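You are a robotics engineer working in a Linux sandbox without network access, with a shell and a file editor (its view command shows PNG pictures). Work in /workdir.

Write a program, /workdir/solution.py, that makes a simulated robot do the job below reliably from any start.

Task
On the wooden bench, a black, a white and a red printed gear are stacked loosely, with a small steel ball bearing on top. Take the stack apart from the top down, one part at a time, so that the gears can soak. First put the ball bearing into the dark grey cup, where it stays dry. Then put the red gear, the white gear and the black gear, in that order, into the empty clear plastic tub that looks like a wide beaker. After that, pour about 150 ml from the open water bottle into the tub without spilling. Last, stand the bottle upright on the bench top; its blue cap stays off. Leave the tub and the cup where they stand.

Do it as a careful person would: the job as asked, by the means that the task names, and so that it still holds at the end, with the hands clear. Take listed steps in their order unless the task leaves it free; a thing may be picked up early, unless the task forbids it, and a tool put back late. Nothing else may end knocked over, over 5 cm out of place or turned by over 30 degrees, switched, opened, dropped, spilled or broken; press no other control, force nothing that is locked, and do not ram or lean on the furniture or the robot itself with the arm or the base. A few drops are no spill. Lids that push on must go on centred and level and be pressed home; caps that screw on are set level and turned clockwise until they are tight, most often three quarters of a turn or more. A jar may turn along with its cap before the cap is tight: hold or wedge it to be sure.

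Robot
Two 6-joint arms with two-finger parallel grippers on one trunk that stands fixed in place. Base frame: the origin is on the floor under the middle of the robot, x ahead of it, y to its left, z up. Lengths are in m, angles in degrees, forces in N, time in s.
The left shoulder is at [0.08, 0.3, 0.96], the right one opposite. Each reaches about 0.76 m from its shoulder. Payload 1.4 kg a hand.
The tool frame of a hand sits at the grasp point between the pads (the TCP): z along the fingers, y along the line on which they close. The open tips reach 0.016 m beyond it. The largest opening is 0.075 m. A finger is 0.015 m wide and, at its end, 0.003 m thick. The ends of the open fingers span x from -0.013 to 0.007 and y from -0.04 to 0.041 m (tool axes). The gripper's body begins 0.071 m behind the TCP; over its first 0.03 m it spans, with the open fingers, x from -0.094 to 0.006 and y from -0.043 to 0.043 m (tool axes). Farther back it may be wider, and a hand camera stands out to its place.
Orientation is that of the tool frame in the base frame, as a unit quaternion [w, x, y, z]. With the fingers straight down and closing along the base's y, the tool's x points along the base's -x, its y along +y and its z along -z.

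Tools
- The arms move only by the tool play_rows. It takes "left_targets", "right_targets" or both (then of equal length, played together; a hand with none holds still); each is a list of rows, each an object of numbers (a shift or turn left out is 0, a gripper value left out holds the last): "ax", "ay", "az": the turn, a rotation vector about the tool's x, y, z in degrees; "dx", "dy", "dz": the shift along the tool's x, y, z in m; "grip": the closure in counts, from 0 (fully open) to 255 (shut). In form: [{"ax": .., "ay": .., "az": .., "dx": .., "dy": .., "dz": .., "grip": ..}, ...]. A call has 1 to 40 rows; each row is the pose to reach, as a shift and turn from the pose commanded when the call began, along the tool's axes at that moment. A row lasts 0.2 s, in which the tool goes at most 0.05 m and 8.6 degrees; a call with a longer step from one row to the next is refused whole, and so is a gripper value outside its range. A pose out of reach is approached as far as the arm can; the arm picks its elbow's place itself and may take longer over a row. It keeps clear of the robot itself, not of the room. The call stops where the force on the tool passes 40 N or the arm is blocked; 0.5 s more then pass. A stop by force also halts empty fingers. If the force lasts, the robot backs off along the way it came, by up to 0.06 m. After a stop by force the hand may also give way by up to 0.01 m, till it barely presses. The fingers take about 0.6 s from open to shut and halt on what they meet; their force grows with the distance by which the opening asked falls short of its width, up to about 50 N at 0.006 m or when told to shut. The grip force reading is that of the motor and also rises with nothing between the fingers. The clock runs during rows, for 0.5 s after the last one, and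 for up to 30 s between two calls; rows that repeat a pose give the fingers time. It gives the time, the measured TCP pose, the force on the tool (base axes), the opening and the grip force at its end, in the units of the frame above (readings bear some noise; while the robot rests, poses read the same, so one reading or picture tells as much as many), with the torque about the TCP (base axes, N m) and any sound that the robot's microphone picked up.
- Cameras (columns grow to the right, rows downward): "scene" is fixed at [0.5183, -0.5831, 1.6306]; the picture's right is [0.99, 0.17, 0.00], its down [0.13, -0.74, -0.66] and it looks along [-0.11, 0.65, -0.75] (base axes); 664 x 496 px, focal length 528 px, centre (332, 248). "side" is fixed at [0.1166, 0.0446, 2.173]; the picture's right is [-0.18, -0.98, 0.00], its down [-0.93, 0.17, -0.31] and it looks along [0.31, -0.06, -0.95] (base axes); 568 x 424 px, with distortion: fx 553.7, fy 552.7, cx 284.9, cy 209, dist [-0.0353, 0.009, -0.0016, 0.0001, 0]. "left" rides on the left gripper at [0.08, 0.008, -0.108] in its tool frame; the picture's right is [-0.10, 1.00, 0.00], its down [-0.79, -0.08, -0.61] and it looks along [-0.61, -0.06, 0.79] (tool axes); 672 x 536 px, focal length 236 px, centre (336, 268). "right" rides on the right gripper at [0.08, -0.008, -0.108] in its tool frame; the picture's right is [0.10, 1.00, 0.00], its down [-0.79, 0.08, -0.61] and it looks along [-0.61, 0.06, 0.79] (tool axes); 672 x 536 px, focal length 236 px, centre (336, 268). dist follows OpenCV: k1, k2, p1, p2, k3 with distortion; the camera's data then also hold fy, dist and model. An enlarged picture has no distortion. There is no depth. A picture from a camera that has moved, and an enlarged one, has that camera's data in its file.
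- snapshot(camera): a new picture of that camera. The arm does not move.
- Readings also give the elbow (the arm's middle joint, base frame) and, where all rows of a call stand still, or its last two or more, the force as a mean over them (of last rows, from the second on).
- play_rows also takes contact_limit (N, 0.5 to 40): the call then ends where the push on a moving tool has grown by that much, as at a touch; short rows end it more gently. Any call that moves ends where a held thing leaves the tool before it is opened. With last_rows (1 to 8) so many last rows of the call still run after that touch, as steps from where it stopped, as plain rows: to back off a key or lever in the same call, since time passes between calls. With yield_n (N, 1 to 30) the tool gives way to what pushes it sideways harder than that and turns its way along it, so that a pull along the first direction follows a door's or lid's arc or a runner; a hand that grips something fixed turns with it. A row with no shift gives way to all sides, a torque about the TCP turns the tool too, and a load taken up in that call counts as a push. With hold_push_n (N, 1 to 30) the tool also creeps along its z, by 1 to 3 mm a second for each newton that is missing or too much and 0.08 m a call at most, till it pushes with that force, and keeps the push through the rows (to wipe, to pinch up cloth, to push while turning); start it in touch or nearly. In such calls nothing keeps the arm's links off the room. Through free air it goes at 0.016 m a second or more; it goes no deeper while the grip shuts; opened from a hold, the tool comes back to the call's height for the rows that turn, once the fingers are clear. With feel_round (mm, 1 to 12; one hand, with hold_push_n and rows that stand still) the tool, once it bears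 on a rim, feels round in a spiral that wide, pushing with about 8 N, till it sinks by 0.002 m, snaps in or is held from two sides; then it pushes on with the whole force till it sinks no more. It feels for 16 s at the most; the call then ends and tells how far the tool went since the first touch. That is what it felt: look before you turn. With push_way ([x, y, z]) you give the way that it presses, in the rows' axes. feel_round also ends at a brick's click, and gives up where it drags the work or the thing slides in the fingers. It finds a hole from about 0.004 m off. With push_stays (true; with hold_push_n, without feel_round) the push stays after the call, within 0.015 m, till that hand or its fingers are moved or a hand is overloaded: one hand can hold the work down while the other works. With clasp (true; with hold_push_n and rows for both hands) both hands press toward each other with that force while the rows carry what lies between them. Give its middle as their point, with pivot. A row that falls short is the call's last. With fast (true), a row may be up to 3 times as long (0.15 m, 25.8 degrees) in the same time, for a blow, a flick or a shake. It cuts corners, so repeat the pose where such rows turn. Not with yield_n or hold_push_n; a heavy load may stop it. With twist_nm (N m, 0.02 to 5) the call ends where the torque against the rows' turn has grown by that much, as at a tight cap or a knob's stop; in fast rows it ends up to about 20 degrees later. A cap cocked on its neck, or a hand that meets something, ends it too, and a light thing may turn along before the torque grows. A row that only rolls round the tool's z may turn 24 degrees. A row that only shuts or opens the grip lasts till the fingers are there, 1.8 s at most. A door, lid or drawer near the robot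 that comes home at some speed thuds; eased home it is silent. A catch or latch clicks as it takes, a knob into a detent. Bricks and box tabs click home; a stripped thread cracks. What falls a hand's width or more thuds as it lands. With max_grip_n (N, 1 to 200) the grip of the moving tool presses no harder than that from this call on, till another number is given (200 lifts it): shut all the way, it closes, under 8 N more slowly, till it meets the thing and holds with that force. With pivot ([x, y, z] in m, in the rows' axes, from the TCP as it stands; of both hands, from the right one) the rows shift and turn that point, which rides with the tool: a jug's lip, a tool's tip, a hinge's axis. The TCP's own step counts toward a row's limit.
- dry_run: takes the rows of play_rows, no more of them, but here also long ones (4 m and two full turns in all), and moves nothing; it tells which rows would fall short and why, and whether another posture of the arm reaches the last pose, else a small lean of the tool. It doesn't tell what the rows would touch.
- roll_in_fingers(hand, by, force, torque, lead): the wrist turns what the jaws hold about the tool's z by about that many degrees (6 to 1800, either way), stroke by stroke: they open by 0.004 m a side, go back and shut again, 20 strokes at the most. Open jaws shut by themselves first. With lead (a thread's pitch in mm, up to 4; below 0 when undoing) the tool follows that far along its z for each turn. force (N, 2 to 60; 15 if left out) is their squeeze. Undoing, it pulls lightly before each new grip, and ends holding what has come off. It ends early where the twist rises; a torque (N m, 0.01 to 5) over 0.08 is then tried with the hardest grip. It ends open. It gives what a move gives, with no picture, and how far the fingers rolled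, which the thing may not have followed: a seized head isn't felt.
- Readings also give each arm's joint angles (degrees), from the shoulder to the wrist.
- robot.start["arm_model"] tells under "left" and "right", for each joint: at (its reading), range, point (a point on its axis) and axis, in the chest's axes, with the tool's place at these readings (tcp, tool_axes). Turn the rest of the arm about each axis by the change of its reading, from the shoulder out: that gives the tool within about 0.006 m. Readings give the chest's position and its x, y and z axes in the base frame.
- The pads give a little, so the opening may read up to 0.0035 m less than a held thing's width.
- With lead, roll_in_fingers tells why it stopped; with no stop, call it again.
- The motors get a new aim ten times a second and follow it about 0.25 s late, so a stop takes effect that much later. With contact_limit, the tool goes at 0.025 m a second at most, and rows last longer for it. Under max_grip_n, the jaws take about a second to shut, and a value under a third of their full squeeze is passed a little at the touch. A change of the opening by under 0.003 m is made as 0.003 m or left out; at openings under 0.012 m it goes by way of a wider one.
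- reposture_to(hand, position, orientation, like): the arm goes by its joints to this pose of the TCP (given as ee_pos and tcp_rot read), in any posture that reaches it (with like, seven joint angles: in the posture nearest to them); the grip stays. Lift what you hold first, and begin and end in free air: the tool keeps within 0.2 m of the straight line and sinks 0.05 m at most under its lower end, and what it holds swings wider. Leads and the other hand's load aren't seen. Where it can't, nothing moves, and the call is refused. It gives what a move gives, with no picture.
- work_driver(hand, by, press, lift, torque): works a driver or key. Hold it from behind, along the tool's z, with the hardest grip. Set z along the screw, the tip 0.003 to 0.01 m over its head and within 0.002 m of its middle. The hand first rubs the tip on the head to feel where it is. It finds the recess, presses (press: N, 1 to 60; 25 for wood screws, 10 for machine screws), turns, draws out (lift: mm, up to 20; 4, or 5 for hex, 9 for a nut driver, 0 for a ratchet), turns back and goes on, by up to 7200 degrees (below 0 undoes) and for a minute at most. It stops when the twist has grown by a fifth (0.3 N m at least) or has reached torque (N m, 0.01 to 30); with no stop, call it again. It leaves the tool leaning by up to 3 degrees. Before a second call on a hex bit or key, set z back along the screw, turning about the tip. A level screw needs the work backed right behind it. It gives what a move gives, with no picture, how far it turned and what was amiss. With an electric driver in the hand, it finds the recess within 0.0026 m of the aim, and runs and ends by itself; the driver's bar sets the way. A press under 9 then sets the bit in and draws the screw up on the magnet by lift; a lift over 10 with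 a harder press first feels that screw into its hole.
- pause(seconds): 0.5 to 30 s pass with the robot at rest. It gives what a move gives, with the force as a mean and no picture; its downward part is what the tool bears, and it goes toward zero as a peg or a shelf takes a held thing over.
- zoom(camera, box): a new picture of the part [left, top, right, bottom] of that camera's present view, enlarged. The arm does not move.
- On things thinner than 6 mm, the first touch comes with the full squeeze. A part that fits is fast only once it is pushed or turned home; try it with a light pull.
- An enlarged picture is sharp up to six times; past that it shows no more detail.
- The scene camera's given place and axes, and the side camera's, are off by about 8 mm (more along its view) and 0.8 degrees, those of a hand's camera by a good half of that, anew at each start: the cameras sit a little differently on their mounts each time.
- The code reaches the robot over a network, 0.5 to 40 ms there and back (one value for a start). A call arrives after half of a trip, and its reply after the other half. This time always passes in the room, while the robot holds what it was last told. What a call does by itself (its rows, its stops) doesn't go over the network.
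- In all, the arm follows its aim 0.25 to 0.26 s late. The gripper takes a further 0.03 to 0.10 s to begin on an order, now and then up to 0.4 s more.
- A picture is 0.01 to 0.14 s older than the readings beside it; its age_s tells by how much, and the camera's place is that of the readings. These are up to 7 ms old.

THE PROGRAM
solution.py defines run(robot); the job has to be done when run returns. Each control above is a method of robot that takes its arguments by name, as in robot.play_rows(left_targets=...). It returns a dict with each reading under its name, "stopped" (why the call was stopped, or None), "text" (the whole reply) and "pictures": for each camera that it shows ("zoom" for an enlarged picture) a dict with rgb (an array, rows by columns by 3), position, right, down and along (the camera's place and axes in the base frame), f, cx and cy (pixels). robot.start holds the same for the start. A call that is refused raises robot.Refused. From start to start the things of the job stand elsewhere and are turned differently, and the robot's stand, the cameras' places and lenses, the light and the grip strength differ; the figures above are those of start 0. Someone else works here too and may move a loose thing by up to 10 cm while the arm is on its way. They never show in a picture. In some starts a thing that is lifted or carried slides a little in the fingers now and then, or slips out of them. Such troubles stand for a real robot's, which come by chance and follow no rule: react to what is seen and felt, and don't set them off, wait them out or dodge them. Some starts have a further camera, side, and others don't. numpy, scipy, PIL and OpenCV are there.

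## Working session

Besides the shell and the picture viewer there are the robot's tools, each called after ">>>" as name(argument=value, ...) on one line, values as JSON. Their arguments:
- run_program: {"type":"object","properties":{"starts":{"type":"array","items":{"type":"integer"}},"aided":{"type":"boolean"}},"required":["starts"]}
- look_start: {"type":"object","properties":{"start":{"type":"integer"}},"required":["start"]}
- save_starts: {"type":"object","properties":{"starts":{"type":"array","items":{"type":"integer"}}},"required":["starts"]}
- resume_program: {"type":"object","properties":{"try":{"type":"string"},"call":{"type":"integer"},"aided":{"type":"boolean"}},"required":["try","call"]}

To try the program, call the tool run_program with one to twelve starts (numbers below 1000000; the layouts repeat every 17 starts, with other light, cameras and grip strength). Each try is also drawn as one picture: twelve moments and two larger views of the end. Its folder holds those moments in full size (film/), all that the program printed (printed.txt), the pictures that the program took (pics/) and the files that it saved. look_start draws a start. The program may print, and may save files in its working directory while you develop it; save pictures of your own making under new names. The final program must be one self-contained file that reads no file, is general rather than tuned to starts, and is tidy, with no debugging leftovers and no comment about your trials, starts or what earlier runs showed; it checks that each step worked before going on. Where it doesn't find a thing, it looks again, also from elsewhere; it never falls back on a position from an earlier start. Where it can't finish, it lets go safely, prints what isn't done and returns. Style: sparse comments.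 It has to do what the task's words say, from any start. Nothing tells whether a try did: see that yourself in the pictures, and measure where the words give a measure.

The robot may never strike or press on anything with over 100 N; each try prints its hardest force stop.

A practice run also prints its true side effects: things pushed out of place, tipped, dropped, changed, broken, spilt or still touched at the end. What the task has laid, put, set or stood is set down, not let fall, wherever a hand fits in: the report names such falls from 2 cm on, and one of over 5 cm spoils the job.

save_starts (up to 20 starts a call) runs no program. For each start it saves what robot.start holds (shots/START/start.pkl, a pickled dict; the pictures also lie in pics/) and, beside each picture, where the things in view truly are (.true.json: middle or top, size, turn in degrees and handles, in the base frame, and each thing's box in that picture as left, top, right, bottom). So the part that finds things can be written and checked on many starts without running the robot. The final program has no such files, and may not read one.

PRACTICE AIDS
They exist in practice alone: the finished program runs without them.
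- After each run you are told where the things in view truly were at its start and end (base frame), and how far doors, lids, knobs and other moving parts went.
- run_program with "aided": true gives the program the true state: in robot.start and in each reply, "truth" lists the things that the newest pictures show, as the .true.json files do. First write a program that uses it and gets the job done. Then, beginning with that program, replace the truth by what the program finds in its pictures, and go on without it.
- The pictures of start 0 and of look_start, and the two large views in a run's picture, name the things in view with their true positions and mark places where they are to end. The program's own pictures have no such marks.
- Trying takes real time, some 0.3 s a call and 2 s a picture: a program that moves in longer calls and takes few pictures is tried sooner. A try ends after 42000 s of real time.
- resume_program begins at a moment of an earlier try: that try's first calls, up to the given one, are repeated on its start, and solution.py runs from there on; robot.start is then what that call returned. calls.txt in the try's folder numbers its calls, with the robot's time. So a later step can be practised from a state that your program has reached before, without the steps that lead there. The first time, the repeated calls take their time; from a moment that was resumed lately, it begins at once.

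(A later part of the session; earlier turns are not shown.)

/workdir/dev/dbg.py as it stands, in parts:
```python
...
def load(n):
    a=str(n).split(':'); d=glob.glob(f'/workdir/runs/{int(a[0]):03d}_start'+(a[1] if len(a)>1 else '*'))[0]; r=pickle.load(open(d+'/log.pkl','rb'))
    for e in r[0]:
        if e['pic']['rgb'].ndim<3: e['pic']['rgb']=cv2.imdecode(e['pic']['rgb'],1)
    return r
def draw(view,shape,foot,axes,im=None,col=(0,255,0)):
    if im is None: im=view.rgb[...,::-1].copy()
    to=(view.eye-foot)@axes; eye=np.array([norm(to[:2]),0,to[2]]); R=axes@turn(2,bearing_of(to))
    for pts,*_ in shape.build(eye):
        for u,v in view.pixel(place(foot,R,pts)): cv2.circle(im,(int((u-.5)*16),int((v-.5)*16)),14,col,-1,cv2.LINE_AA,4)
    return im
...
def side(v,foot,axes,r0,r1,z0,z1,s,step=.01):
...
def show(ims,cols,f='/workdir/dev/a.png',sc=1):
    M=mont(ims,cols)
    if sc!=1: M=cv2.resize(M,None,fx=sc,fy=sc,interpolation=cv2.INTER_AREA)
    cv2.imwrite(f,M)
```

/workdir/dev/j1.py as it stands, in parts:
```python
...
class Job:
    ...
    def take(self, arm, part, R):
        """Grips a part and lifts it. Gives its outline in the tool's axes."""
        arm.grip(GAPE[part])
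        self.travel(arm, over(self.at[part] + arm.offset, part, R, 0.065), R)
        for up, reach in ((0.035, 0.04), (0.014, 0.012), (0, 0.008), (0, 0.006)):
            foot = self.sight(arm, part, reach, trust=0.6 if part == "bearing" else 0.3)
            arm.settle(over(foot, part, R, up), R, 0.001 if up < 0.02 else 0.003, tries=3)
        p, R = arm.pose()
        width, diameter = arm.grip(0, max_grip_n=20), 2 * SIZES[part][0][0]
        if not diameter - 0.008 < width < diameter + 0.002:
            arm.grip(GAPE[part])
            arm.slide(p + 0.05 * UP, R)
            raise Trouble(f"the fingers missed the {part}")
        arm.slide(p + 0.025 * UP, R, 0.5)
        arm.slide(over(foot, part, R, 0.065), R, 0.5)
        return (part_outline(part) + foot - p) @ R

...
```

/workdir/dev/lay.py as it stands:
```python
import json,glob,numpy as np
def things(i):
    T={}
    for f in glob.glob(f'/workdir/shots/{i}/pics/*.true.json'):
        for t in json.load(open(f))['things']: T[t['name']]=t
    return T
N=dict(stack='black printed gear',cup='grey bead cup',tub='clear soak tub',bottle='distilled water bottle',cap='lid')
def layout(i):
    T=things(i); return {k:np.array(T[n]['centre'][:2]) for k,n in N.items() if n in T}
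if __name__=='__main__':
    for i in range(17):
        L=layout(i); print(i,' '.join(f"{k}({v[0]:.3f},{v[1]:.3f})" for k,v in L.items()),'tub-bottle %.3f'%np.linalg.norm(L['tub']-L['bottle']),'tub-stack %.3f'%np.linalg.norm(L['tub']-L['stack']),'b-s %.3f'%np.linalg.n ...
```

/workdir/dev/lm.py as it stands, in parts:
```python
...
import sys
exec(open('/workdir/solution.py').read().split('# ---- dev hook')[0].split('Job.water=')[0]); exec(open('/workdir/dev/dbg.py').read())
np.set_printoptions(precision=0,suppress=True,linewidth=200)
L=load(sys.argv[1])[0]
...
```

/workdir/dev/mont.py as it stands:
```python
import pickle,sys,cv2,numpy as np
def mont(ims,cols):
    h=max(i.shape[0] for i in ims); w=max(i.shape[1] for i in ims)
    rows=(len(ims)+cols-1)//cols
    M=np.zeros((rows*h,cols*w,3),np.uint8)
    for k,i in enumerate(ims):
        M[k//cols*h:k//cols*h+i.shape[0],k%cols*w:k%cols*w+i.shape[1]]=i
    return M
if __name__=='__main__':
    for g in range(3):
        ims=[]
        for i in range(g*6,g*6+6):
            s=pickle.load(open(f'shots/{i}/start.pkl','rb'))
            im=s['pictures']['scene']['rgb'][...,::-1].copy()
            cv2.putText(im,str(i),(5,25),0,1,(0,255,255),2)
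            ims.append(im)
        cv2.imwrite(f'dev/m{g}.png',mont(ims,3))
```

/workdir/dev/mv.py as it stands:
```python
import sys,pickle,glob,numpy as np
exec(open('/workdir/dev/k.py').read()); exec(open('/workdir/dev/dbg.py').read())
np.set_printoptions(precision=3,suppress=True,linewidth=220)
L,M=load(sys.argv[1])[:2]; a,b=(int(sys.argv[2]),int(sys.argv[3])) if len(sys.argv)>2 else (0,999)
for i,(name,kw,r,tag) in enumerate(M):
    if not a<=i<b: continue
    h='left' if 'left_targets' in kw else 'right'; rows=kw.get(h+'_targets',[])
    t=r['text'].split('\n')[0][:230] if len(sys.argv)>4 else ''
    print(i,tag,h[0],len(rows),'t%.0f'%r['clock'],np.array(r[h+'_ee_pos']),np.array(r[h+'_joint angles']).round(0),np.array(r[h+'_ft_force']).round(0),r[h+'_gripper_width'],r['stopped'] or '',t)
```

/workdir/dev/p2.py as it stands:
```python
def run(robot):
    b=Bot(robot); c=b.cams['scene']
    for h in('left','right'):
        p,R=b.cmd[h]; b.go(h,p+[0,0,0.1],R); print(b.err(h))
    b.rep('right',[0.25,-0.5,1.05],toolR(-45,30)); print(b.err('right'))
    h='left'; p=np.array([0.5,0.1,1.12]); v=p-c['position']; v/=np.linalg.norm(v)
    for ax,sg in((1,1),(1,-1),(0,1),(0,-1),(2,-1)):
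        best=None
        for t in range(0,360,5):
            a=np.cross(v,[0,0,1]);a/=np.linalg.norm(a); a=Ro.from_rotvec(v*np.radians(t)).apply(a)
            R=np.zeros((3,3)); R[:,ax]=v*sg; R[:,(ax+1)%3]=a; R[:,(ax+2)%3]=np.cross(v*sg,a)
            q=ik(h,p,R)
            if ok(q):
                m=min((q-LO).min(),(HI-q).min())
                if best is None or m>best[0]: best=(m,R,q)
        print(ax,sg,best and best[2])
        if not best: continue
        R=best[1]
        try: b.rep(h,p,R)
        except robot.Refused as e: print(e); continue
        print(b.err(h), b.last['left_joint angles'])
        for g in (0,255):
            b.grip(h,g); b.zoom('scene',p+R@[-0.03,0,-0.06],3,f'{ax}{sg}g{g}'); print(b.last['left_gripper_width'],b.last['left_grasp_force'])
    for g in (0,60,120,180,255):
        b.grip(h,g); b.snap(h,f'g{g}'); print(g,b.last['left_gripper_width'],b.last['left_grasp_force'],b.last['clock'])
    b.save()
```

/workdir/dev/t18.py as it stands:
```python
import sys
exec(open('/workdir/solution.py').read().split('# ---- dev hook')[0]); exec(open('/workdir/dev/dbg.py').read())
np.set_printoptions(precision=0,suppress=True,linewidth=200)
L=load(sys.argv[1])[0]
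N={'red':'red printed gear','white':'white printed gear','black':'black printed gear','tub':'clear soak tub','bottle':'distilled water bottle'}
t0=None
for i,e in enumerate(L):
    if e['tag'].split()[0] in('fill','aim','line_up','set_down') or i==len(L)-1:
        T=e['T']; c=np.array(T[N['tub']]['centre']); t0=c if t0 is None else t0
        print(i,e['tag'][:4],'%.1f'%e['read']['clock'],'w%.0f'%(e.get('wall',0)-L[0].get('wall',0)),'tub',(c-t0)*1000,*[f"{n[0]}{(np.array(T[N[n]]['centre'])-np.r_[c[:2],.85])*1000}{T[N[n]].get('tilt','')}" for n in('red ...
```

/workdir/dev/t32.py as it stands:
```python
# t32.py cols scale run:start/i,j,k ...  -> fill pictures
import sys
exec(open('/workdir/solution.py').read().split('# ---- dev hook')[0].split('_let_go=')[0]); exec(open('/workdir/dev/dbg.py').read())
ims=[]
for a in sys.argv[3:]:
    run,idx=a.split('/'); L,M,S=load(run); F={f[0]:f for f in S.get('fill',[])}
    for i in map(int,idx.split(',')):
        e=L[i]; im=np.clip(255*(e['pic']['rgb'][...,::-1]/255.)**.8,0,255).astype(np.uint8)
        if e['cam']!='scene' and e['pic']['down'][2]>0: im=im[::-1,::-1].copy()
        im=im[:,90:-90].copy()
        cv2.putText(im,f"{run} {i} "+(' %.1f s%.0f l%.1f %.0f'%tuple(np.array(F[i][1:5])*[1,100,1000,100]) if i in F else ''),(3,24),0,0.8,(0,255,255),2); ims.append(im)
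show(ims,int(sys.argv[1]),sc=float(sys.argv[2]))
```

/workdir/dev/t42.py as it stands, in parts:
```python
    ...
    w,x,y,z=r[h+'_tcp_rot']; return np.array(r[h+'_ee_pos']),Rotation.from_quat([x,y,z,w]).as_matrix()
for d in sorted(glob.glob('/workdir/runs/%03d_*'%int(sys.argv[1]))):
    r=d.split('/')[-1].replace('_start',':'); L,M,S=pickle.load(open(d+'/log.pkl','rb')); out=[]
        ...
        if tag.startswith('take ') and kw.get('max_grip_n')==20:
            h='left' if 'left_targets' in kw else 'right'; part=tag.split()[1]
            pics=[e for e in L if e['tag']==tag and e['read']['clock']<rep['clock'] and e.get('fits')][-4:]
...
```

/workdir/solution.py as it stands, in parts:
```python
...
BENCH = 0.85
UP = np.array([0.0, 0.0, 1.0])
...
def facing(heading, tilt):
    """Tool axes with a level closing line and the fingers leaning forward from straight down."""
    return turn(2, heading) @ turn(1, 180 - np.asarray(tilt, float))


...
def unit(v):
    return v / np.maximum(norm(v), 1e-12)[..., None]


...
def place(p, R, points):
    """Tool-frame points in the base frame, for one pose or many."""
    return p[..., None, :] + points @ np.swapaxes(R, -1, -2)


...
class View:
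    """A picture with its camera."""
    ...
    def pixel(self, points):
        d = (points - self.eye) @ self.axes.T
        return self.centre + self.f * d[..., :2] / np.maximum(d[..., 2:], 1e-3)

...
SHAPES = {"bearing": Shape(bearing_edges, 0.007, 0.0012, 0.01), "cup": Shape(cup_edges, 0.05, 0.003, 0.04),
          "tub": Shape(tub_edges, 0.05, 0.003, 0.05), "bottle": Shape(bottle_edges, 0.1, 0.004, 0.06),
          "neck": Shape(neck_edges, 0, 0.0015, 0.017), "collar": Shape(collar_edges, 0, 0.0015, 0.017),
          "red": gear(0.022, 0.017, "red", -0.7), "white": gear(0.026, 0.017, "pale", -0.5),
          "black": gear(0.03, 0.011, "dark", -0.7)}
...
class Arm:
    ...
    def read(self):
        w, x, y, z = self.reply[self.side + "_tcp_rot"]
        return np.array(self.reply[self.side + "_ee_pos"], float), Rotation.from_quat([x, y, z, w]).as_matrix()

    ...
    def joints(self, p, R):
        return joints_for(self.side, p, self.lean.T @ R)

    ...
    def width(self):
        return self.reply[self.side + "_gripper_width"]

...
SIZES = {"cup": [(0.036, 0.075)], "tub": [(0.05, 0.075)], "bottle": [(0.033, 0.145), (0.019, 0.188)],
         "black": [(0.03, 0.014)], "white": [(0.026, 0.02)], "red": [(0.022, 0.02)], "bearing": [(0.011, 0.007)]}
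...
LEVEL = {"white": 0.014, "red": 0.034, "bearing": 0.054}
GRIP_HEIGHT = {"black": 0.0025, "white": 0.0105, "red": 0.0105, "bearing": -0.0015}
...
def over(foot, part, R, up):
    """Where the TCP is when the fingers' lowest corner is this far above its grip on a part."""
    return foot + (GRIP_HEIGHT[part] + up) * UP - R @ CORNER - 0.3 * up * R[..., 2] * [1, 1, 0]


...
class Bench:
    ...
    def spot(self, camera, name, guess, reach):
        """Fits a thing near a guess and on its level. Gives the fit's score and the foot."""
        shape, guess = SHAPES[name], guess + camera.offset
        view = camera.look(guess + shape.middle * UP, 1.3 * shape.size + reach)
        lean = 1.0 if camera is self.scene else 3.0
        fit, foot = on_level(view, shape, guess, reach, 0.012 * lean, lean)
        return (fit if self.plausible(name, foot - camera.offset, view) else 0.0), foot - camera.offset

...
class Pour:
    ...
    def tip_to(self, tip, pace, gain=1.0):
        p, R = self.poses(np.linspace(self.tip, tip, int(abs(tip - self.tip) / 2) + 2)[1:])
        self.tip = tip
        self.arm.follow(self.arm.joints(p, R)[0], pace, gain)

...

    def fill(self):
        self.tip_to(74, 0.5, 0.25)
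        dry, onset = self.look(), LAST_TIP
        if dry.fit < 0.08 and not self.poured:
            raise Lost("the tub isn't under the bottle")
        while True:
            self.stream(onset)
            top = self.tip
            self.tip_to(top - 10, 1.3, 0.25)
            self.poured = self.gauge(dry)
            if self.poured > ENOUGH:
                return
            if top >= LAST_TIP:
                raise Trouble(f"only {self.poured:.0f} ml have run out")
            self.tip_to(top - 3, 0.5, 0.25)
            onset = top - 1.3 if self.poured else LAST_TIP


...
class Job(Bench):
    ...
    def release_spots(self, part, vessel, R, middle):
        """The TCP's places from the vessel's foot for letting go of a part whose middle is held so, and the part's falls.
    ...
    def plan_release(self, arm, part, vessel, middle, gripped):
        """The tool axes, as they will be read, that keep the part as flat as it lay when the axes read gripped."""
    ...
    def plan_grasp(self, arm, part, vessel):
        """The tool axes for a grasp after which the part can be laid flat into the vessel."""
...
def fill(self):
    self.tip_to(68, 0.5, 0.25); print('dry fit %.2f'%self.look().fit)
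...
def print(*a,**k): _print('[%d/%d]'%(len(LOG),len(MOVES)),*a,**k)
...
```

```bash
cd /workdir/dev; cat > t43.py <<'E'
import sys,glob
exec(open('/workdir/solution.py').read().split('def fill(self):\n    self.tip_to(68')[0].split('# ---- dev hook')[0]); exec(open('/workdir/dev/dbg.py').read())
ims=[]
for a in sys.argv[1:]:
    r,idx=a.split('/'); L,M,S=load(r)
    for i in map(int,idx.split(',')):
        e=L[i]; v=View(e['pic']); h=e['cam']; rd=e['read']; w,x,y,z=rd[h+'_tcp_rot']; p,R=np.array(rd[h+'_ee_pos']),Rotation.from_quat([x,y,z,w]).as_matrix()
        s=1 if h=='left' else -1
        A=np.array([[-.1*s,1,0],[-.79,-.08*s,-.61],[-.61,-.06*s,.79]]); u,_,vt=np.linalg.svd(A); R2=v.axes.T@(u@vt)
        im=v.rgb[...,::-1].copy(); im=np.clip(im*1.7,0,255).astype(np.uint8)
        for n,g,f,Ax,sc in e.get('fits',[]): draw(v,SHAPES[n],f,Ax,im)
        W=rd[h+'_gripper_width']
        for s in(-1,1):
            y=s*W/2; P=np.array([(-0.0276,y,-0.012),(-.006,y,.016),(.0065,y,.016),(.0065,y+s*.0027,.016),(.0065,y+s*.0076,-.012)])
            cv2.polylines(im,[(v.pixel(place(p,R2,P))*16).astype(np.int32)],False,(0,255,255),1,cv2.LINE_AA,4)
        cv2.putText(im,f"{r} {i} {e['tag']}",(3,14),0,0.5,(0,255,255),1); ims.append(im)
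show(ims,2)
E
python3 lm.py 27:201 0 8; python3 lm.py 27:203 0 60; python3 t43.py 27:201/1,43 27:203/1,41
```

```text
| 0 l:find_fingers  - | 1 r:find_fingers  - | 2 s:hunt cup - | 3 s:find cup 41(17) | 4 s:hunt tub - | 5 s:find tub 47(14) | 6 s:hunt bottle - | 7 s:find bottle 49(11) | 0 l:find_fingers  - | 1 r:find_fingers  - | 2 s:hunt cup - | 3 s:find cup 39 | 4 s:hunt tub - | 5 s:find tub 35(15) | 6 s:hunt bottle - | 7 s:find bottle 43 | 8 s:hunt red - | 9 s:find red 34(8) | 10 s:find bearing 49(13) | 11 l:take bearing 48(15) 36 | 13 l:come_over cup 40 39 | 15 l:see_held bearing 17 | 16 s:hunt bearing - | 17 s:dev_false bearing 10 | 18 s:hunt bearing - | 19 s:dev_false bearing 10(29) | 20 s:hunt bearing - | 21 s:dev_false bearing 9(19) | 22 s:hunt bearing - | 23 s:dev_false bearing 5 | 24 s:hunt bearing - | 25 s:dev_false bearing 6(9) | 26 s:hunt bearing - | 27 s:dev_false bearing 4 | 28 s:hunt bearing - | 29 s:dev_false bearing 21 | 30 s:hunt bearing - | 31 s:dev_false bearing 21 | 32 s:hunt bearing - | 33 s:dev_false bearing 9(19) | 34 s:find cup 38 | 35 s:find tub 35 | 36 s:find bottle 41 | 37 s:find red 42 | 38 r:take red 46(29) 49 49 48 | 42 r:come_over tub 48(10) 34 | 44 r:see_held red 39 | 45 r:see_pile red 31(13) | 46 s:hunt red - | 47 s:dev_false red 9 11(13) 9(14) | 50 s:find cup 41 | 51 s:find tub 29(11) | 52 s:find bottle 41 | 53 s:find white 50(17) | 54 r:take white 57(8) 59 61 59 | 58 r:come_over tub 43(11) 39 
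```

View /workdir/dev/a.png

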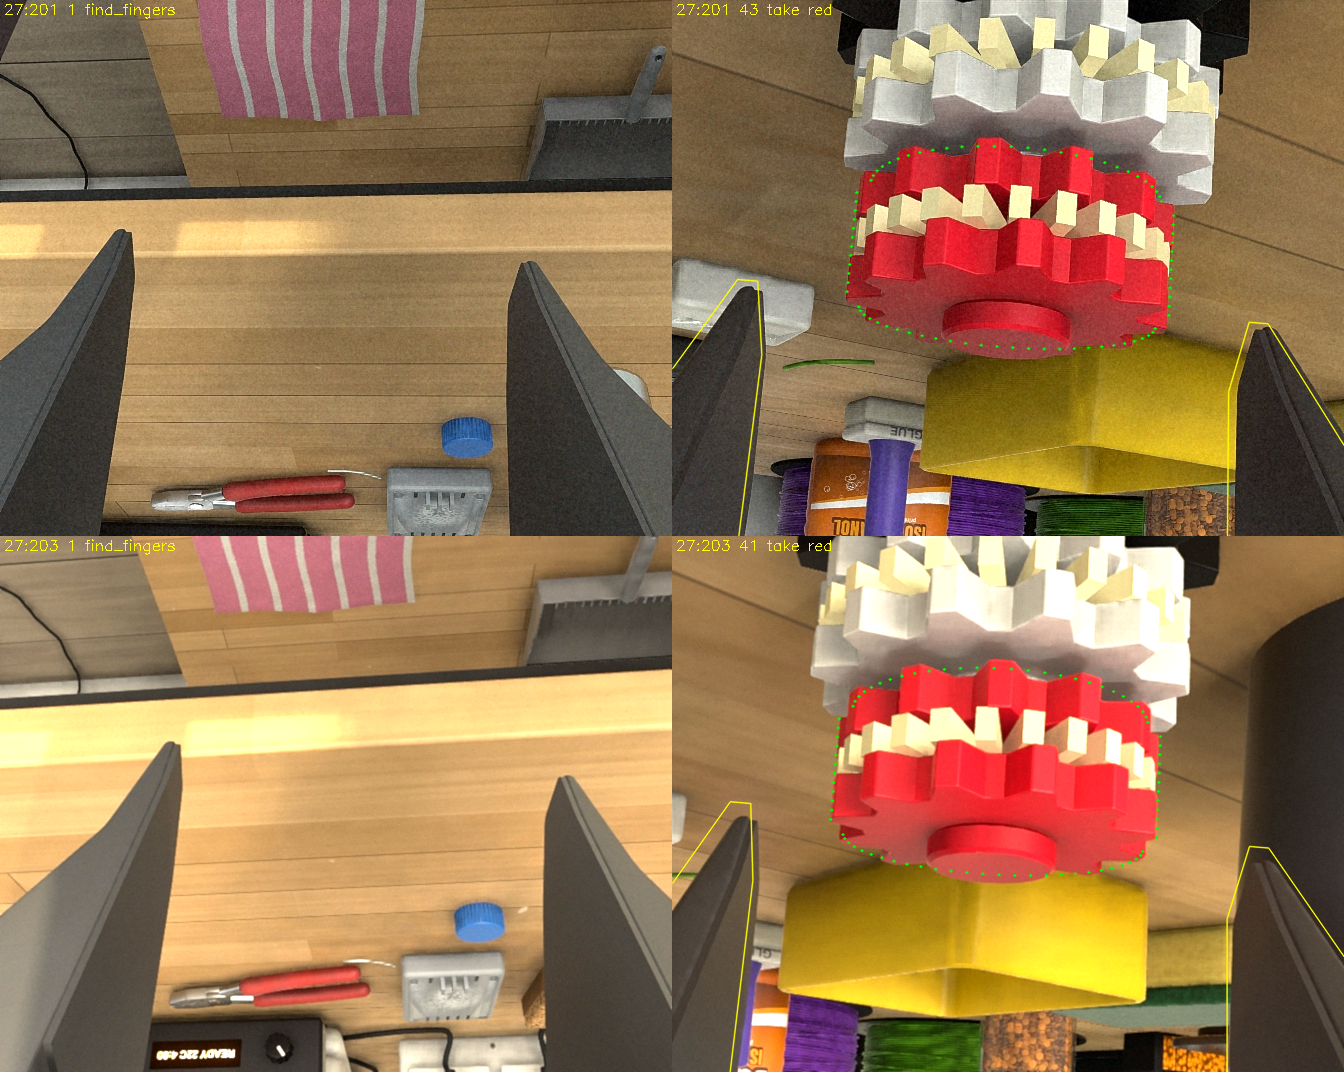

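```bash
cd /workdir/dev; python3 mv.py 27:202 103 131 | cut -c1-170; python3 mv.py 27:203 90 106 | cut -c1-170;  python3 lm.py 27:203 70 102; echo; python3 lm.py 27:202 81 102
```

```text
103 take_bottle  r 1 t279 [ 0.279 -0.4    1.004] [-25. -16.   0. 112.  63.  85. -14.] [3. 0. 2.] 0.0745  
104 take_bottle  r 11 t282 [ 0.419 -0.304  0.991] [ -1. -24.   0. 146. -10.  90.   0.] [ 2. -0.  1.] 0.0745  
105 take_bottle  r 12 t285 [ 0.438 -0.307  0.97 ] [ -2. -16.   0. 149. -24.  88.  -0.] [-1.  0.  0.] 0.0745  
106 take_bottle  r 11 t288 [ 0.456 -0.31   0.965] [ -2. -11.   0. 147. -27.  88.   0.] [-2. -1. -0.] 0.0745  
107 take_bottle  r 10 t291 [ 0.458 -0.31   0.967] [ -2. -11.   0. 146. -27.  88.   0.] [-0. -0. -1.] 0.0745  
108 take_bottle  r 11 t293 [ 0.478 -0.307  0.963] [ -2.  -6.   0. 143. -28.  89.   0.] [-1. -0. -1.] 0.0745  
109 take_bottle  r 12 t296 [ 0.508 -0.307  0.961] [ -1.   2.   0. 137. -30.  89.   0.] [ 0. -0. -2.] 0.0745  
110 take_bottle bottle r 1 t298 [ 0.508 -0.307  0.961] [ -2.   2.   0. 137. -30.  89.   0.] [ 1.  0. -0.] 0.0606  
111 take_bottle  r 5 t299 [ 0.497 -0.307  0.973] [ -1.  -2.   0. 132. -16.  90.   0.] [-0. -1. -8.] 0.0606  
112 take_bottle  r 4 t301 [ 0.507 -0.306  0.998] [ -1.  -3.   0. 131. -19.  89.   0.] [ 1.  1. -6.] 0.0606  
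113 take_bottle  r 8 t303 [ 0.509 -0.307  1.07 ] [ -1.  -8.   0. 120.  -4.  89.   0.] [ 3.  0. -7.] 0.0606  
114 line_up  r 31 t310 [ 0.546 -0.276  1.071] [-13.  32.   0.  58.  65.  25. -70.] [-6.  4. -7.] 0.0606  
115 line_up  l 23 t315 [ 0.503 -0.006  1.084] [ 27.  35.   0.  46.  55.  58. -30.] [-2.  1. -0.] 0.0238  
116 aim  r 19 t319 [ 0.535 -0.274  1.008] [ -2.  29.   0.  64.  65.  63. -76.] [ 5. -1. -1.] 0.0606  
117 aim  r 7 t321 [ 0.545 -0.279  0.987] [  3.  30.   0.  67.  60.  78. -74.] [10.  0.  0.] 0.0603  
118 aim  r 9 t324 [ 0.55  -0.281  0.955] [ 10.  34.   0.  70.  56.  97. -73.] [-9. -2. -4.] 0.0603  
119 aim  r 4 t325 [ 0.548 -0.276  0.947] [ 13.  35.   0.  72.  54. 105. -72.] [ 2. -0. -1.] 0.0603  
120 fill  r 2 t326 [ 0.545 -0.276  0.947] [ 12.  34.   0.  72.  56. 101. -72.] [ 6.  1. -5.] 0.0603  
121   r 30 t333 [ 0.548 -0.276  1.053] [-11.  36.   0.  52.  72.  34. -70.] [ 3. -1. -1.] 0.0603  
122 park  l 23 t338 [0.279 0.398 1.001] [-25. -16.   0. 113.  63.  85. -15.] [4. 1. 2.] 0.0238  
123 recover  r 1 t338 [ 0.548 -0.276  1.052] [-11.  36.   0.  52.  72.  34. -70.] [ 3.  0. -1.] 0.0603  
124 set_down bottle r 2 t339 [ 0.548 -0.276  1.076] [-11.  38.   0.  43.  77.  34. -70.] [ 1.  1. -3.] 0.0603  
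125 set_down bottle r 31 t346 [ 0.502 -0.301  1.058] [ -1.  -7.   0. 118.   2.  87.  -0.] [ 7. -2. -0.] 0.0603  
126 set_down bottle r 17 t350 [ 0.506 -0.306  0.975] [ -1.  -1.   0. 135. -26.  89.   0.] [ 0.  0. -4.] 0.0603  
127 set_down bottle r 4 t351 [ 0.515 -0.308  0.966] [ -1.   3.   0. 138. -34.  89.   0.] [-2. -0.  3.] 0.0603  
128 park  r 1 t352 [ 0.518 -0.308  0.972] [ -1.   3.   0. 138. -36.  89.   0.] [-0. -0.  2.] 0.0751  
129 park  r 9 t354 [ 0.421 -0.306  0.985] [ -1. -24.   0. 152. -22.  89.   0.] [4. 1. 0.] 0.0751  
130 park  r 15 t358 [ 0.278 -0.398  0.996] [-26. -15.   0. 113.  63.  84. -15.] [-1.  2. -1.] 0.0751  
90 take black r 10 t245 [0.585 0.027 0.877] [32. 53.  0. 60. 22. 88. -4.] [4. 3. 1.] 0.075  
91 take black r 10 t248 [0.587 0.025 0.874] [31. 53.  0. 60. 21. 87. -4.] [-2. -1. -0.] 0.075  
92 take black r 10 t250 [0.586 0.025 0.878] [31. 53.  0. 60. 22. 88. -4.] [1. 0. 0.] 0.075  
93 take black r 1 t252 [0.586 0.026 0.878] [31. 53.  0. 60. 22. 88. -4.] [-0.  0.  0.] 0.0583  
94 take black r 3 t253 [0.584 0.023 0.895] [31. 52.  0. 57. 27. 87. -4.] [-4. -3. -4.] 0.0583  
95 take black r 4 t255 [0.575 0.019 0.941] [31. 47.  0. 56. 31. 87. -4.] [-3. -1. -3.] 0.0583  
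96 come_over black r 15 t258 [ 0.519 -0.132  0.994] [22. 17.  0. 90. 27. 97.  6.] [7. 2. 2.] 0.0583  
97 come_over black r 11 t261 [ 0.517 -0.143  0.979] [21. 16.  0. 95. 24. 97.  4.] [-2. -0. -1.] 0.0583  
98 put black r 13 t265 [ 0.512 -0.144  0.944] [ 21.  17.   0. 103.  16.  97.   5.] [-2. -1. -1.] 0.0583  
99 put black r 12 t268 [ 0.515 -0.143  0.929] [ 21.  18.   0. 104.  12.  97.   4.] [1. 0. 1.] 0.0583  
100 put black r 10 t270 [ 0.515 -0.145  0.928] [ 21.  18.   0. 104.  12.  97.   4.] [0. 0. 0.] 0.0583  
101 put black r 4 t272 [ 0.519 -0.144  0.919] [ 21.  20.   0. 105.  10.  97.   4.] [-1. -0.  1.] 0.0583  
102 put black r 1 t272 [ 0.52  -0.143  0.92 ] [ 21.  20.   0. 105.  10.  96.   4.] [-1. -0.  2.] 0.0646  
103 put black r 1 t273 [ 0.52  -0.143  0.92 ] [ 21.  20.   0. 105.  10.  96.   4.] [-1.  1.  1.] 0.0616  
104 put black r 7 t275 [ 0.511 -0.145  0.988] [21. 15.  0. 94. 26. 97.  4.] [ 0. -1. -2.] 0.0616  
105 park black r 17 t280 [ 0.28  -0.4    1.005] [-25. -16.   0. 112.  63.  85. -14.] [-0. -1.  0.] 0.0616  
| 70 s:find black 53(15) | 71 r:take black 50(12) 48 48 47 | 75 r:come_over tub 45(11) 37 | 77 r:see_pile black 33(16) | 78 r:see_held black 39 | 79 r:see_pile black 19(13) | 80 s:hunt black - | 81 s:astray black 18 17(10) 18(12) | 84 s:hunt black - | 85 s:dev_false black 18 17(36) 18(10) | 88 s:find cup 41 | 89 s:find tub 27 | 90 s:find bottle 42 | 91 r:take_bottle bottle 29(9) 30 31 34 | 95 l:line_up  34(28) | 96 l:see_pile  22(15) | 97 l:aim  21(9) 24 33 | 100 l:fill  - | 101 s:find bottle 42(10) 
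| 81 s:find cup 41(19) | 82 s:find tub 31(26) | 83 s:find bottle 41(23) | 84 r:take_bottle bottle 32(11) 32 32 32 | 88 l:line_up  32(20) | 89 l:see_pile  41(11) | 90 l:aim  25(12) 26(10) 22(21) | 93 l:fill  - | 94 s:find bottle 41(42) 
```

```bash
cd /workdir/dev; cat > t44.py <<'E'
import sys,glob
exec(open('/workdir/solution.py').read().split('def fill(self):\n    self.tip_to(68')[0].split('# ---- dev hook')[0]); exec(open('/workdir/dev/dbg.py').read())
np.set_printoptions(precision=0,suppress=True,linewidth=200)
def pose(r,h):
    w,x,y,z=r[h+'_tcp_rot']; return np.array(r[h+'_ee_pos']),Rotation.from_quat([x,y,z,w]).as_matrix()
for run in sys.argv[1:]:
  for d in sorted(glob.glob('/workdir/runs/%03d_*'%int(run))):
    r=d.split('/')[-1].replace('_start',':'); L,M,S=pickle.load(open(d+'/log.pkl','rb'))
    g=[k for k,m in enumerate(M) if m[3].startswith('take_bottle') and 'max_grip_n' in m[1]]
    a=[m for m in M if m[3].startswith('aim')]
    if not g or not a: continue
    h='left' if 'left_targets' in M[g[-1]][1] else 'right'; p0,R0=pose(M[g[-1]][2],h); p,R=pose(a[-1][2],h); up=R@R0[2]
    tq=np.cross(up,UP)@R[:,1]; fits=[e['fits'][0] for e in L if e['tag'].startswith('aim')]
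    lat=unit(np.cross(up,UP))
    sd=[m for m in M if m[3].startswith('set_down')]; ps,Rs=pose(sd[-1][2],h)
    fb=[e['fits'][0][2] for e in L if e['tag']=='find bottle' and e['cam']=='scene']
    print(r,h[0],'tilt%.0f'%np.degrees(np.arccos(-R0[2,2])),'tq %.2f'%tq,'F',M[g[-1]][2][h+'_grasp_force'],'w',M[g[-1]][2][h+'_gripper_width'],'lat',np.array([(f[2]-f[1])@lat for f in fits])*1000,'yaw',np.array([np.degrees(f[3][:,2]@lat) for f in fits]),'set',(ps-p0)*1000,'moved',(fb[-1]-fb[0])*1000)
E
python3 t44.py 25 26 27; grep -n "max_grip_n" p*.py e*.py j0.py j1.py 2>/dev/null | cut -c1-150 | head -20; python3 t18.py 26:86 | cut -c1-200 | sed -n '2,7p;20p;30p;40,50p'
```

```text
025:68 r tilt69 tq -0.88 F 28.1 w 0.0622 lat [-2. -6. -1.] yaw [ 2.  1. -0.] set [ 3. -0.  1.] moved [ 5.  2. -0.]
025:72 r tilt69 tq -0.86 F 28.7 w 0.0612 lat [-0. -0. -1.] yaw [-6. -3. -4.] set [6. 0. 3.] moved [12.  2.  1.]
025:82 r tilt70 tq -0.66 F 26.7 w 0.0614 lat [-2.  3. -2.] yaw [-5. -3. -3.] set [5. 0. 4.] moved [24.  2. -0.]
025:86 r tilt60 tq -0.89 F 27.8 w 0.0612 lat [16.  2.  2.] yaw [-3. -1. -0.] set [ 5.  2. -0.] moved [ 5.  2. -2.]
025:98 r tilt69 tq -0.90 F 27.1 w 0.0614 lat [ 5. -1. -1.] yaw [-6. -3. -5.] set [ 4. -1.  1.] moved [ 8. -1. -0.]
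026:101 r tilt70 tq -0.93 F 27.1 w 0.0621 lat [ 4. -1. -1.] yaw [-1. -1. -3.] set [ 2. -0.  1.] moved [7. 2. 2.]
026:72 r tilt69 tq -0.86 F 28.5 w 0.0612 lat [ 2. -1.  0.] yaw [-5. -3. -4.] set [6. 1. 2.] moved [16.  5.  0.]
026:86 r tilt66 tq -0.91 F 27.2 w 0.0612 lat [ 8.  1. -1.] yaw [-2. -0. -4.] set [6. 1. 2.] moved [17.  3.  0.]
026:98 r tilt68 tq -0.83 F 26.7 w 0.0616 lat [ 2. -0.  3.] yaw [-6. -4. -5.] set [4. 0. 1.] moved [9. 1. 1.]
027:200 r tilt69 tq -0.90 F 25.9 w 0.0615 lat [12.  1.  2.] yaw [-5. -3. -3.] set [4. 0. 2.] moved [10.  1.  1.]
027:202 r tilt71 tq -0.91 F 26.9 w 0.0606 lat [-9. -5.  5.] yaw [-2. -4. -3.] set [ 7. -0.  5.] moved [30. -0.  0.]
027:203 r tilt70 tq -0.93 F 26.8 w 0.0625 lat [ 1.  0. -0.] yaw [-2. -1. -2.] set [4. 1. 2.] moved [ 8. -0. -0.]
027:204 r tilt70 tq -0.89 F 27.9 w 0.0628 lat [-2. -3. -1.] yaw [-0.  0. -1.] set [4. 2. 3.] moved [20. -2.  1.]
027:205 r tilt66 tq -0.84 F 27.1 w 0.0622 lat [ 1. -3. -1.] yaw [-1. -3. -0.] set [7. 2. 3.] moved [21.  8.  0.]
027:206 r tilt69 tq -0.89 F 27.9 w 0.0617 lat [ 4. -2. -1.] yaw [-3. -4. -5.] set [3. 2. 3.] moved [15. 16.  1.]
027:207 r tilt69 tq -0.81 F 28.6 w 0.0626 lat [-3. -1.  1.] yaw [-0.  1. -2.] set [4. 1. 1.] moved [ 4.  2. -0.]
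027:208 r tilt69 tq -0.86 F 28.1 w 0.0605 lat [ 4.  0. -0.] yaw [-4. -2. -4.] set [6. 2. 2.] moved [11. -0.  2.]
pr2.py:11:        arm.grip(GAPE[n]); arm.slide(over(f,n,R,.03),R); arm.settle(over(f,n,R,0),R,tries=2); arm.grip(0,max_grip_n=20)
pr2.py:19:        if force: arm.grip(0,max_grip_n=force)
pr3.py:11:        arm.grip(GAPE[n]); arm.slide(over(f,n,R,.03),R); arm.settle(over(f,n,R,0),R,tries=2); arm.grip(0,max_grip_n=20)
e1.py:30:        A.grip(0, max_grip_n=30)
j1.py:115:        width, diameter = arm.grip(0, max_grip_n=20), 2 * SIZES[part][0][0]
72 aim  325.4 w507 tub [0. 0. 0.] r[10. -5. 14.]0 w[12. -6. 34.]0 b[ 8. -4. 51.]0 b[ -5. -99. 141.]40
73 aim  327.2 w512 tub [0. 0. 0.] r[10. -5. 14.]0 w[12. -6. 34.]0 b[ 8. -4. 51.]0 b[ -12. -106.  129.]51
74 aim  329.1 w517 tub [0. 0. 0.] r[10. -5. 14.]0 w[12. -6. 34.]0 b[ 8. -4. 51.]0 b[ -13. -101.  107.]58
75 fill 331.2 w523 tub [0. 0. 0.] r[10. -5. 14.]0 w[12. -6. 34.]0 b[ 8. -4. 51.]0 b[-14. -96.  86.]67
76 fill 332.0 w526 tub [0. 1. 0.] r[11. -6. 14.]0 w[12. -7. 34.]0 b[ 8. -5. 51.]0 b[-14. -97.  83.]68
77 fill 332.8 w529 tub [0. 1. 0.] r[11. -5. 14.]0 w[12. -7. 34.]0 b[ 8. -4. 51.]0 b[-14. -98.  84.]69
90 fill 343.0 w937 tub [1. 4. 0.] r[10. -5. 14.]0 w[10. -5. 34.]0 b[ 7. -3. 51.]0 b[-16. -98.  96.]84
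100 fill 350.9 w1344 tub [1. 4. 0.] r[10. -5. 14.]0 w[10. -5. 34.]0 b[ 7. -3. 51.]0 b[-17. -97. 102.]90
110 fill 361.5 w1872 tub [1. 4. 0.] r[10. -5. 14.]0 w[10. -5. 34.]0 b[ 7. -3. 51.]0 b[-18. -96. 101.]92
111 fill 362.3 w1895 tub [1. 4. 0.] r[10. -5. 14.]0 w[10. -5. 34.]0 b[ 7. -3. 51.]0 b[-18. -96. 102.]92
112 fill 363.2 w1918 tub [1. 4. 0.] r[10. -5. 14.]0 w[10. -5. 34.]0 b[ 7. -3. 51.]0 b[-18. -95. 103.]93
113 fill 364.4 w1947 tub [1. 4. 0.] r[10. -5. 14.]0 w[11. -5. 34.]0 b[ 7. -3. 51.]0 b[-17. -98.  95.]84
114 fill 366.5 w1981 tub [1. 4. 0.] r[10. -5. 14.]0 w[11. -5. 34.]0 b[ 7. -3. 51.]0 b[-16. -98.  95.]84
115 set_ 386.7 w2054 tub [1. 4. 0.] r[10. -5. 14.]0 w[11. -5. 34.]0 b[ 7. -3. 51.]0 b[  56. -143.  193.]5
116 set_ 394.7 w2075 tub [1. 4. 0.] r[10. -5. 14.]0 w[11. -5. 34.]0 b[ 7. -3. 51.]0 b[  67. -144.   96.]7
119 find 401.7 w2090 tub [1. 4. 0.] r[10. -5. 14.]0 w[11. -5. 34.]0 b[ 7. -3. 51.]0 b[  78. -140.   94.]0
```

```bash
cd /workdir/dev; python3 t32.py 3 0.66 27:203/74,77,78,79,96 27:207/84 2>&1 | tail -3; python3 lm.py 27:207 82 88; python3 lm.py 27:203 3 0.66 74+ 61+ 77+ 78+ 79+ 96+
```

```text
| 82 s:hunt black - | 83 s:dev_false black 39(59) 16(15) 38(72) | 86 s:find cup 41(21) | 87 s:find tub 23(21) 
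```

View /workdir/dev/a.png

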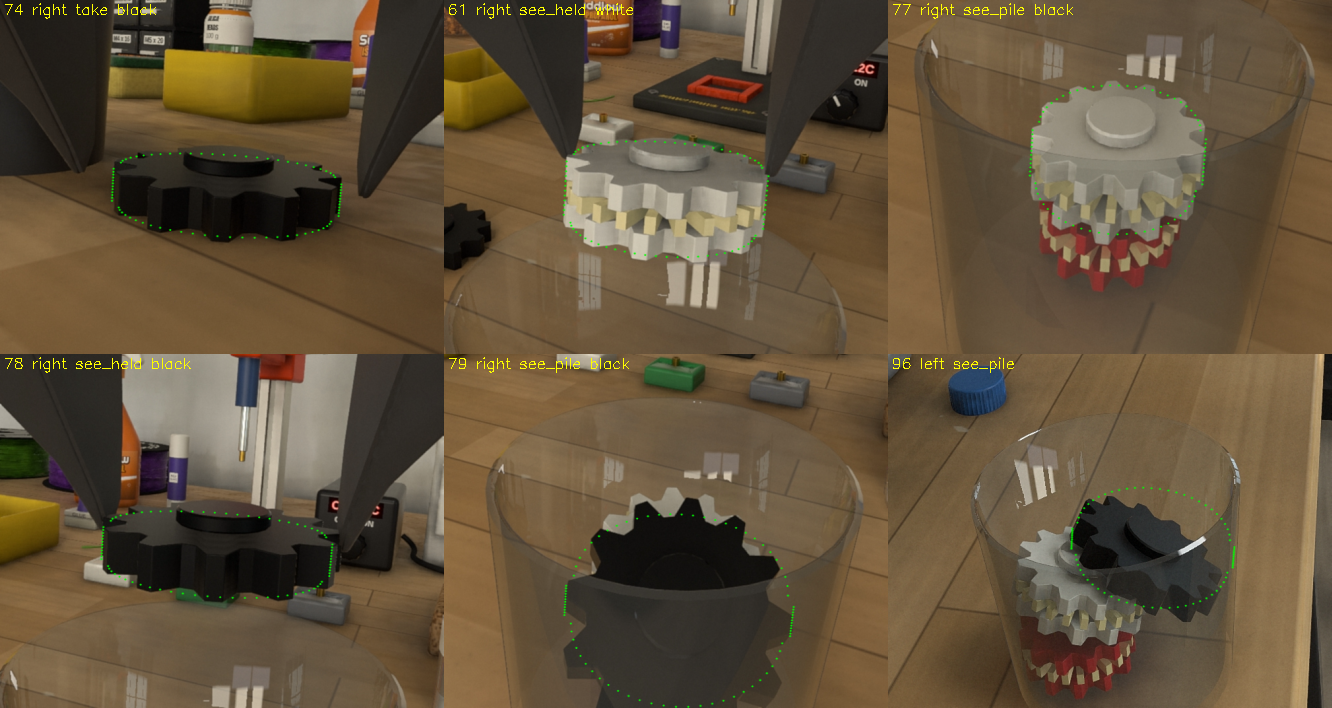

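```bash
cd /workdir/dev; cat t5.py; cat > t45.py <<'E'
import sys,glob,pickle,json
exec(open('/workdir/solution.py').read().split('def fill(self):\n    self.tip_to(68')[0].split('# ---- dev hook')[0])
N={'bearing':'ball bearing','red':'red printed gear','white':'white printed gear','black':'black printed gear','cup':'grey bead cup','tub':'clear soak tub','bottle':'distilled water bottle'}
GRIP_HEIGHT.update(eval(sys.argv[1]))
class Rb: pass
for s in range(17):
    rb=Rb(); rb.start=pickle.load(open(f'/workdir/shots/{s}/start.pkl','rb')); job=Job(rb)
    T={}
    for f in glob.glob(f'/workdir/shots/{s}/**/*.true.json',recursive=True):
        j=json.load(open(f)); T.update({t['name']:t for t in (j if isinstance(j,list) else j['things'])})
    for n in ('cup','tub','bottle','black'): job.at[n]=np.r_[T[N[n]]['centre'][:2],BENCH]
    for n in('white','red'): job.at[n]=job.at['black']+LEVEL[n]*UP
    job.back=job.at['black'][0]+.13
    for a in job.arms:
        g=1 if a.side=='left' else -1; q=Rotation.from_matrix(facing(10*g,20)).as_quat()
        a.reply=dict(a.reply,**{a.side+'_ee_pos':[.28,.4*g,1.],a.side+'_tcp_rot':[q[3],*q[:3]]})
    out=[]
    for part in('red','white','black'):
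        sc,arm,R=max((job.plan_grasp(a,part,'tub') for a in job.arms),key=lambda x:x[0])
        foot=job.at.pop(part); p=over(foot,part,R,0); mid=(foot+SIZES[part][0][1]/2*UP-p)@R
        A=job.plan_release(arm,part,'tub',mid,R); spot,fall=job.release_spots(part,'tub',A[None],mid)
        job.done[part]='tub'; job.pile['tub']=(spot[0]+A@mid)*[1,1,0]
        out.append('%s t%.0f>%.0f e%.0f fall %3.0f'%(arm.side[0],np.degrees(np.arccos(-R[2,2])),np.degrees(np.arccos(-A[2,2])),arm.joints(p,R)[0][2],1000*fall[0]))
    print(s,' | '.join(out))
E
python3 t45.py "{}" > /tmp/a; python3 t45.py "dict(red=.0075,white=.0075,black=.001)" > /tmp/b; paste /tmp/a /tmp/b
```

```text
import sys
exec(open('/workdir/solution.py').read().split('# ---- dev hook')[0]); exec(open('/workdir/dev/dbg.py').read())
import lay
np.set_printoptions(precision=3,suppress=True,linewidth=200)
class Rb: pass
def ht(R): return '%4.0f/%2.0f'%(bearing_of(R[:,2]),np.degrees(np.arccos(-R[2,2])))
def setpose(a,p,R): a.read=lambda:(p,R)
for i in range(17):
    r=Rb(); r.start=pickle.load(open(f'/workdir/shots/{i}/start.pkl','rb')); J=Job(r); L=lay.layout(i)
    J.at={k:np.r_[v,BENCH] for k,v in L.items() if k in('cup','tub','bottle')}; J.back=L['stack'][0]+.13
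    for a in J.arms:
        sg=1 if a.side=='left' else -1; setpose(a,np.array([0.28, 0.4 * sg, 1.0]), facing(10 * sg, 20))
    for n in PARTS: J.at[n]=np.r_[L['stack'],BENCH+LEVEL.get(n,0)]
    out='';t0=time.time()
    for part in PARTS[::-1]:
        v='cup' if part=='bearing' else 'tub'
        sc,arm,R=max((J.plan_grasp(a,part,v) for a in J.arms),key=lambda p:p[0])
        mid=(SIZES[part][0][1]/2*UP-over(np.zeros(3),part,R,0))@R; J.at.pop(part)
        R2=J.plan_release(arm,part,v,mid,R); spot,fall=J.release_spots(part,v,R2[None],mid)
        J.done[part]=v; J.pile[v]=(spot[0]+R2@mid)*[1,1,0]
        out+='%s%s>%s f%.0f '%(arm.side[0],ht(R)[-2:],ht(R2)[-2:],fall[0]*1000)
    sc,a,R=max(map(J.plan_bottle,J.arms),key=lambda p:p[0]); foot=J.at['bottle']; p=beside(foot,R,0)
    out+='p%4.0f | %s%s sc%3.0f'%(bearing_of(J.pile['tub']),a.side[0],ht(R),sc*1000)
    ax=turn(2,-bearing_of(R[:,2])); hold=ax@(p-foot),ax@R; b=BOTTLE_BALLS+np.r_[foot,0]; a.load=np.c_[(b[:,:3]-p)@R,b[:,3]]; a.width=lambda:.061; del J.at['bottle']
    _,way,spin=J.plan_pour(a,hold); w=J.other(a); P=Pour(a,w,J.at['tub'],J.gap(),way,spin,hold); ps,Rs=P.poses(np.arange(0,101,10)); out+=" lip %s"%((place(ps,Rs,((1.1*NECK-hold[0])@hold[1])[None])[[8,9,10],0,2]-BENCH-.0135)*1000).round(); q,m=joints_for(a.side,ps,Rs)
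    out+=' way %d/%d m%2.0f room %2.0f hand %2.0f'%(way,spin,m.min(),1000*J.room(a,q,skip=('tub',)).min(),1000*gap_to_posts(*arm_balls(a.side,q),J.posts(a)).min())
    setpose(a,ps[0],Rs[0])
    def tr(arm,p,R,pace=1):
        global out
        q,m=joints_for(arm.side,p,R); path=route(arm.side,arm.posture(),q,lambda q:J.room(arm,q),.025)
        e=p+R@arm.eye-J.at['tub']-.04*UP; out+=' | d%3.0f el%2.0f %s m%2.0f r%3.0f clear %.0f p%d'%(1000*norm(e),np.degrees(np.arcsin(unit(e)[2])),ht(R),m,1000*J.room(arm,q),1000*(P.rate_views(p[None],R[None])[0]-.255),len(path or []))
    J.travel=tr; J.watch(w,J.at['tub']+.04*UP,42,way+180,P.rate_views)
    print('%2d'%i,out)
0 r t30>30 e56 fall   9 | r t35>32 e72 fall  -5 | r t38>38 e80 fall  -6	0 r t30>30 e57 fall  12 | r t35>32 e72 fall  -2 | r t38>38 e80 fall  -5
1 l t30>30 e66 fall   9 | l t35>32 e79 fall  -5 | l t38>38 e80 fall  -6	1 l t30>30 e66 fall  12 | l t35>32 e79 fall  -2 | l t38>38 e80 fall  -5
2 r t35>35 e55 fall  12 | r t40>37 e71 fall   0 | r t40>40 e74 fall  -3	2 r t35>35 e56 fall  15 | r t40>37 e71 fall   3 | r t40>40 e74 fall  -2
3 l t30>30 e66 fall   9 | l t35>32 e79 fall  -5 | l t38>38 e86 fall  -6	3 l t30>30 e66 fall  12 | l t35>32 e80 fall  -2 | l t38>38 e87 fall  -5
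4 r t43>43 e51 fall  21 | r t48>38 e50 fall   0 | r t45>45 e47 fall  -1	4 r t43>43 e50 fall  24 | r t48>38 e50 fall   3 | r t45>45 e48 fall   1
5 r t30>30 e76 fall   9 | r t38>32 e92 fall  -5 | r t38>38 e94 fall  -6	5 r t30>30 e76 fall  12 | r t38>32 e92 fall  -2 | r t38>38 e94 fall  -5
6 l t38>38 e81 fall  16 | l t38>35 e84 fall  -1 | l t40>40 e91 fall  -3	6 l t38>38 e81 fall  19 | l t38>35 e84 fall   2 | l t38>38 e87 fall  -5
7 r t40>40 e52 fall  19 | r t40>32 e56 fall  -5 | r t38>38 e50 fall  -6	7 r t40>40 e53 fall  22 | r t40>32 e56 fall  -1 | r t38>38 e50 fall  -5
8 r t30>30 e56 fall   9 | r t35>32 e72 fall  -5 | r t38>38 e77 fall  -6	8 r t30>30 e57 fall  12 | r t35>32 e72 fall  -2 | r t38>38 e77 fall  -5
9 r t30>30 e64 fall   9 | r t35>32 e76 fall  -5 | r t38>38 e81 fall  -6	9 r t30>30 e64 fall  12 | r t35>32 e75 fall  -2 | r t38>38 e81 fall  -5
10 r t35>35 e54 fall  12 | r t35>32 e53 fall  -5 | r t38>38 e60 fall  -6	10 r t35>35 e53 fall  15 | r t35>32 e53 fall  -2 | r t38>38 e60 fall  -5
11 r t30>30 e63 fall   9 | r t38>32 e81 fall  -5 | r t38>38 e81 fall  -6	11 r t30>30 e64 fall  12 | r t38>32 e81 fall  -2 | r t38>38 e81 fall  -5
12 l t38>38 e61 fall  16 | l t38>35 e64 fall  -1 | l t38>38 e67 fall  -6	12 l t38>38 e61 fall  19 | l t38>35 e64 fall   2 | l t38>38 e67 fall  -5
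13 l t40>40 e56 fall  19 | l t38>35 e53 fall  -1 | l t38>38 e57 fall  -6	13 l t40>40 e57 fall  22 | l t38>35 e54 fall   2 | l t38>38 e57 fall  -5
14 r t43>43 e51 fall  21 | r t43>40 e52 fall   2 | r t43>43 e56 fall  -2	14 r t43>43 e52 fall  24 | r t43>40 e53 fall   5 | r t43>43 e56 fall  -1
15 r t35>35 e55 fall  12 | r t35>32 e59 fall  -5 | r t38>38 e69 fall  -6	15 r t35>35 e56 fall  15 | r t35>32 e60 fall  -2 | r t38>38 e69 fall  -5
16 r t43>43 e51 fall  21 | r t43>32 e55 fall  -5 | r t45>45 e64 fall  -1	16 r t43>43 e52 fall  24 | r t43>32 e55 fall  -1 | r t45>45 e65 fall   1
```

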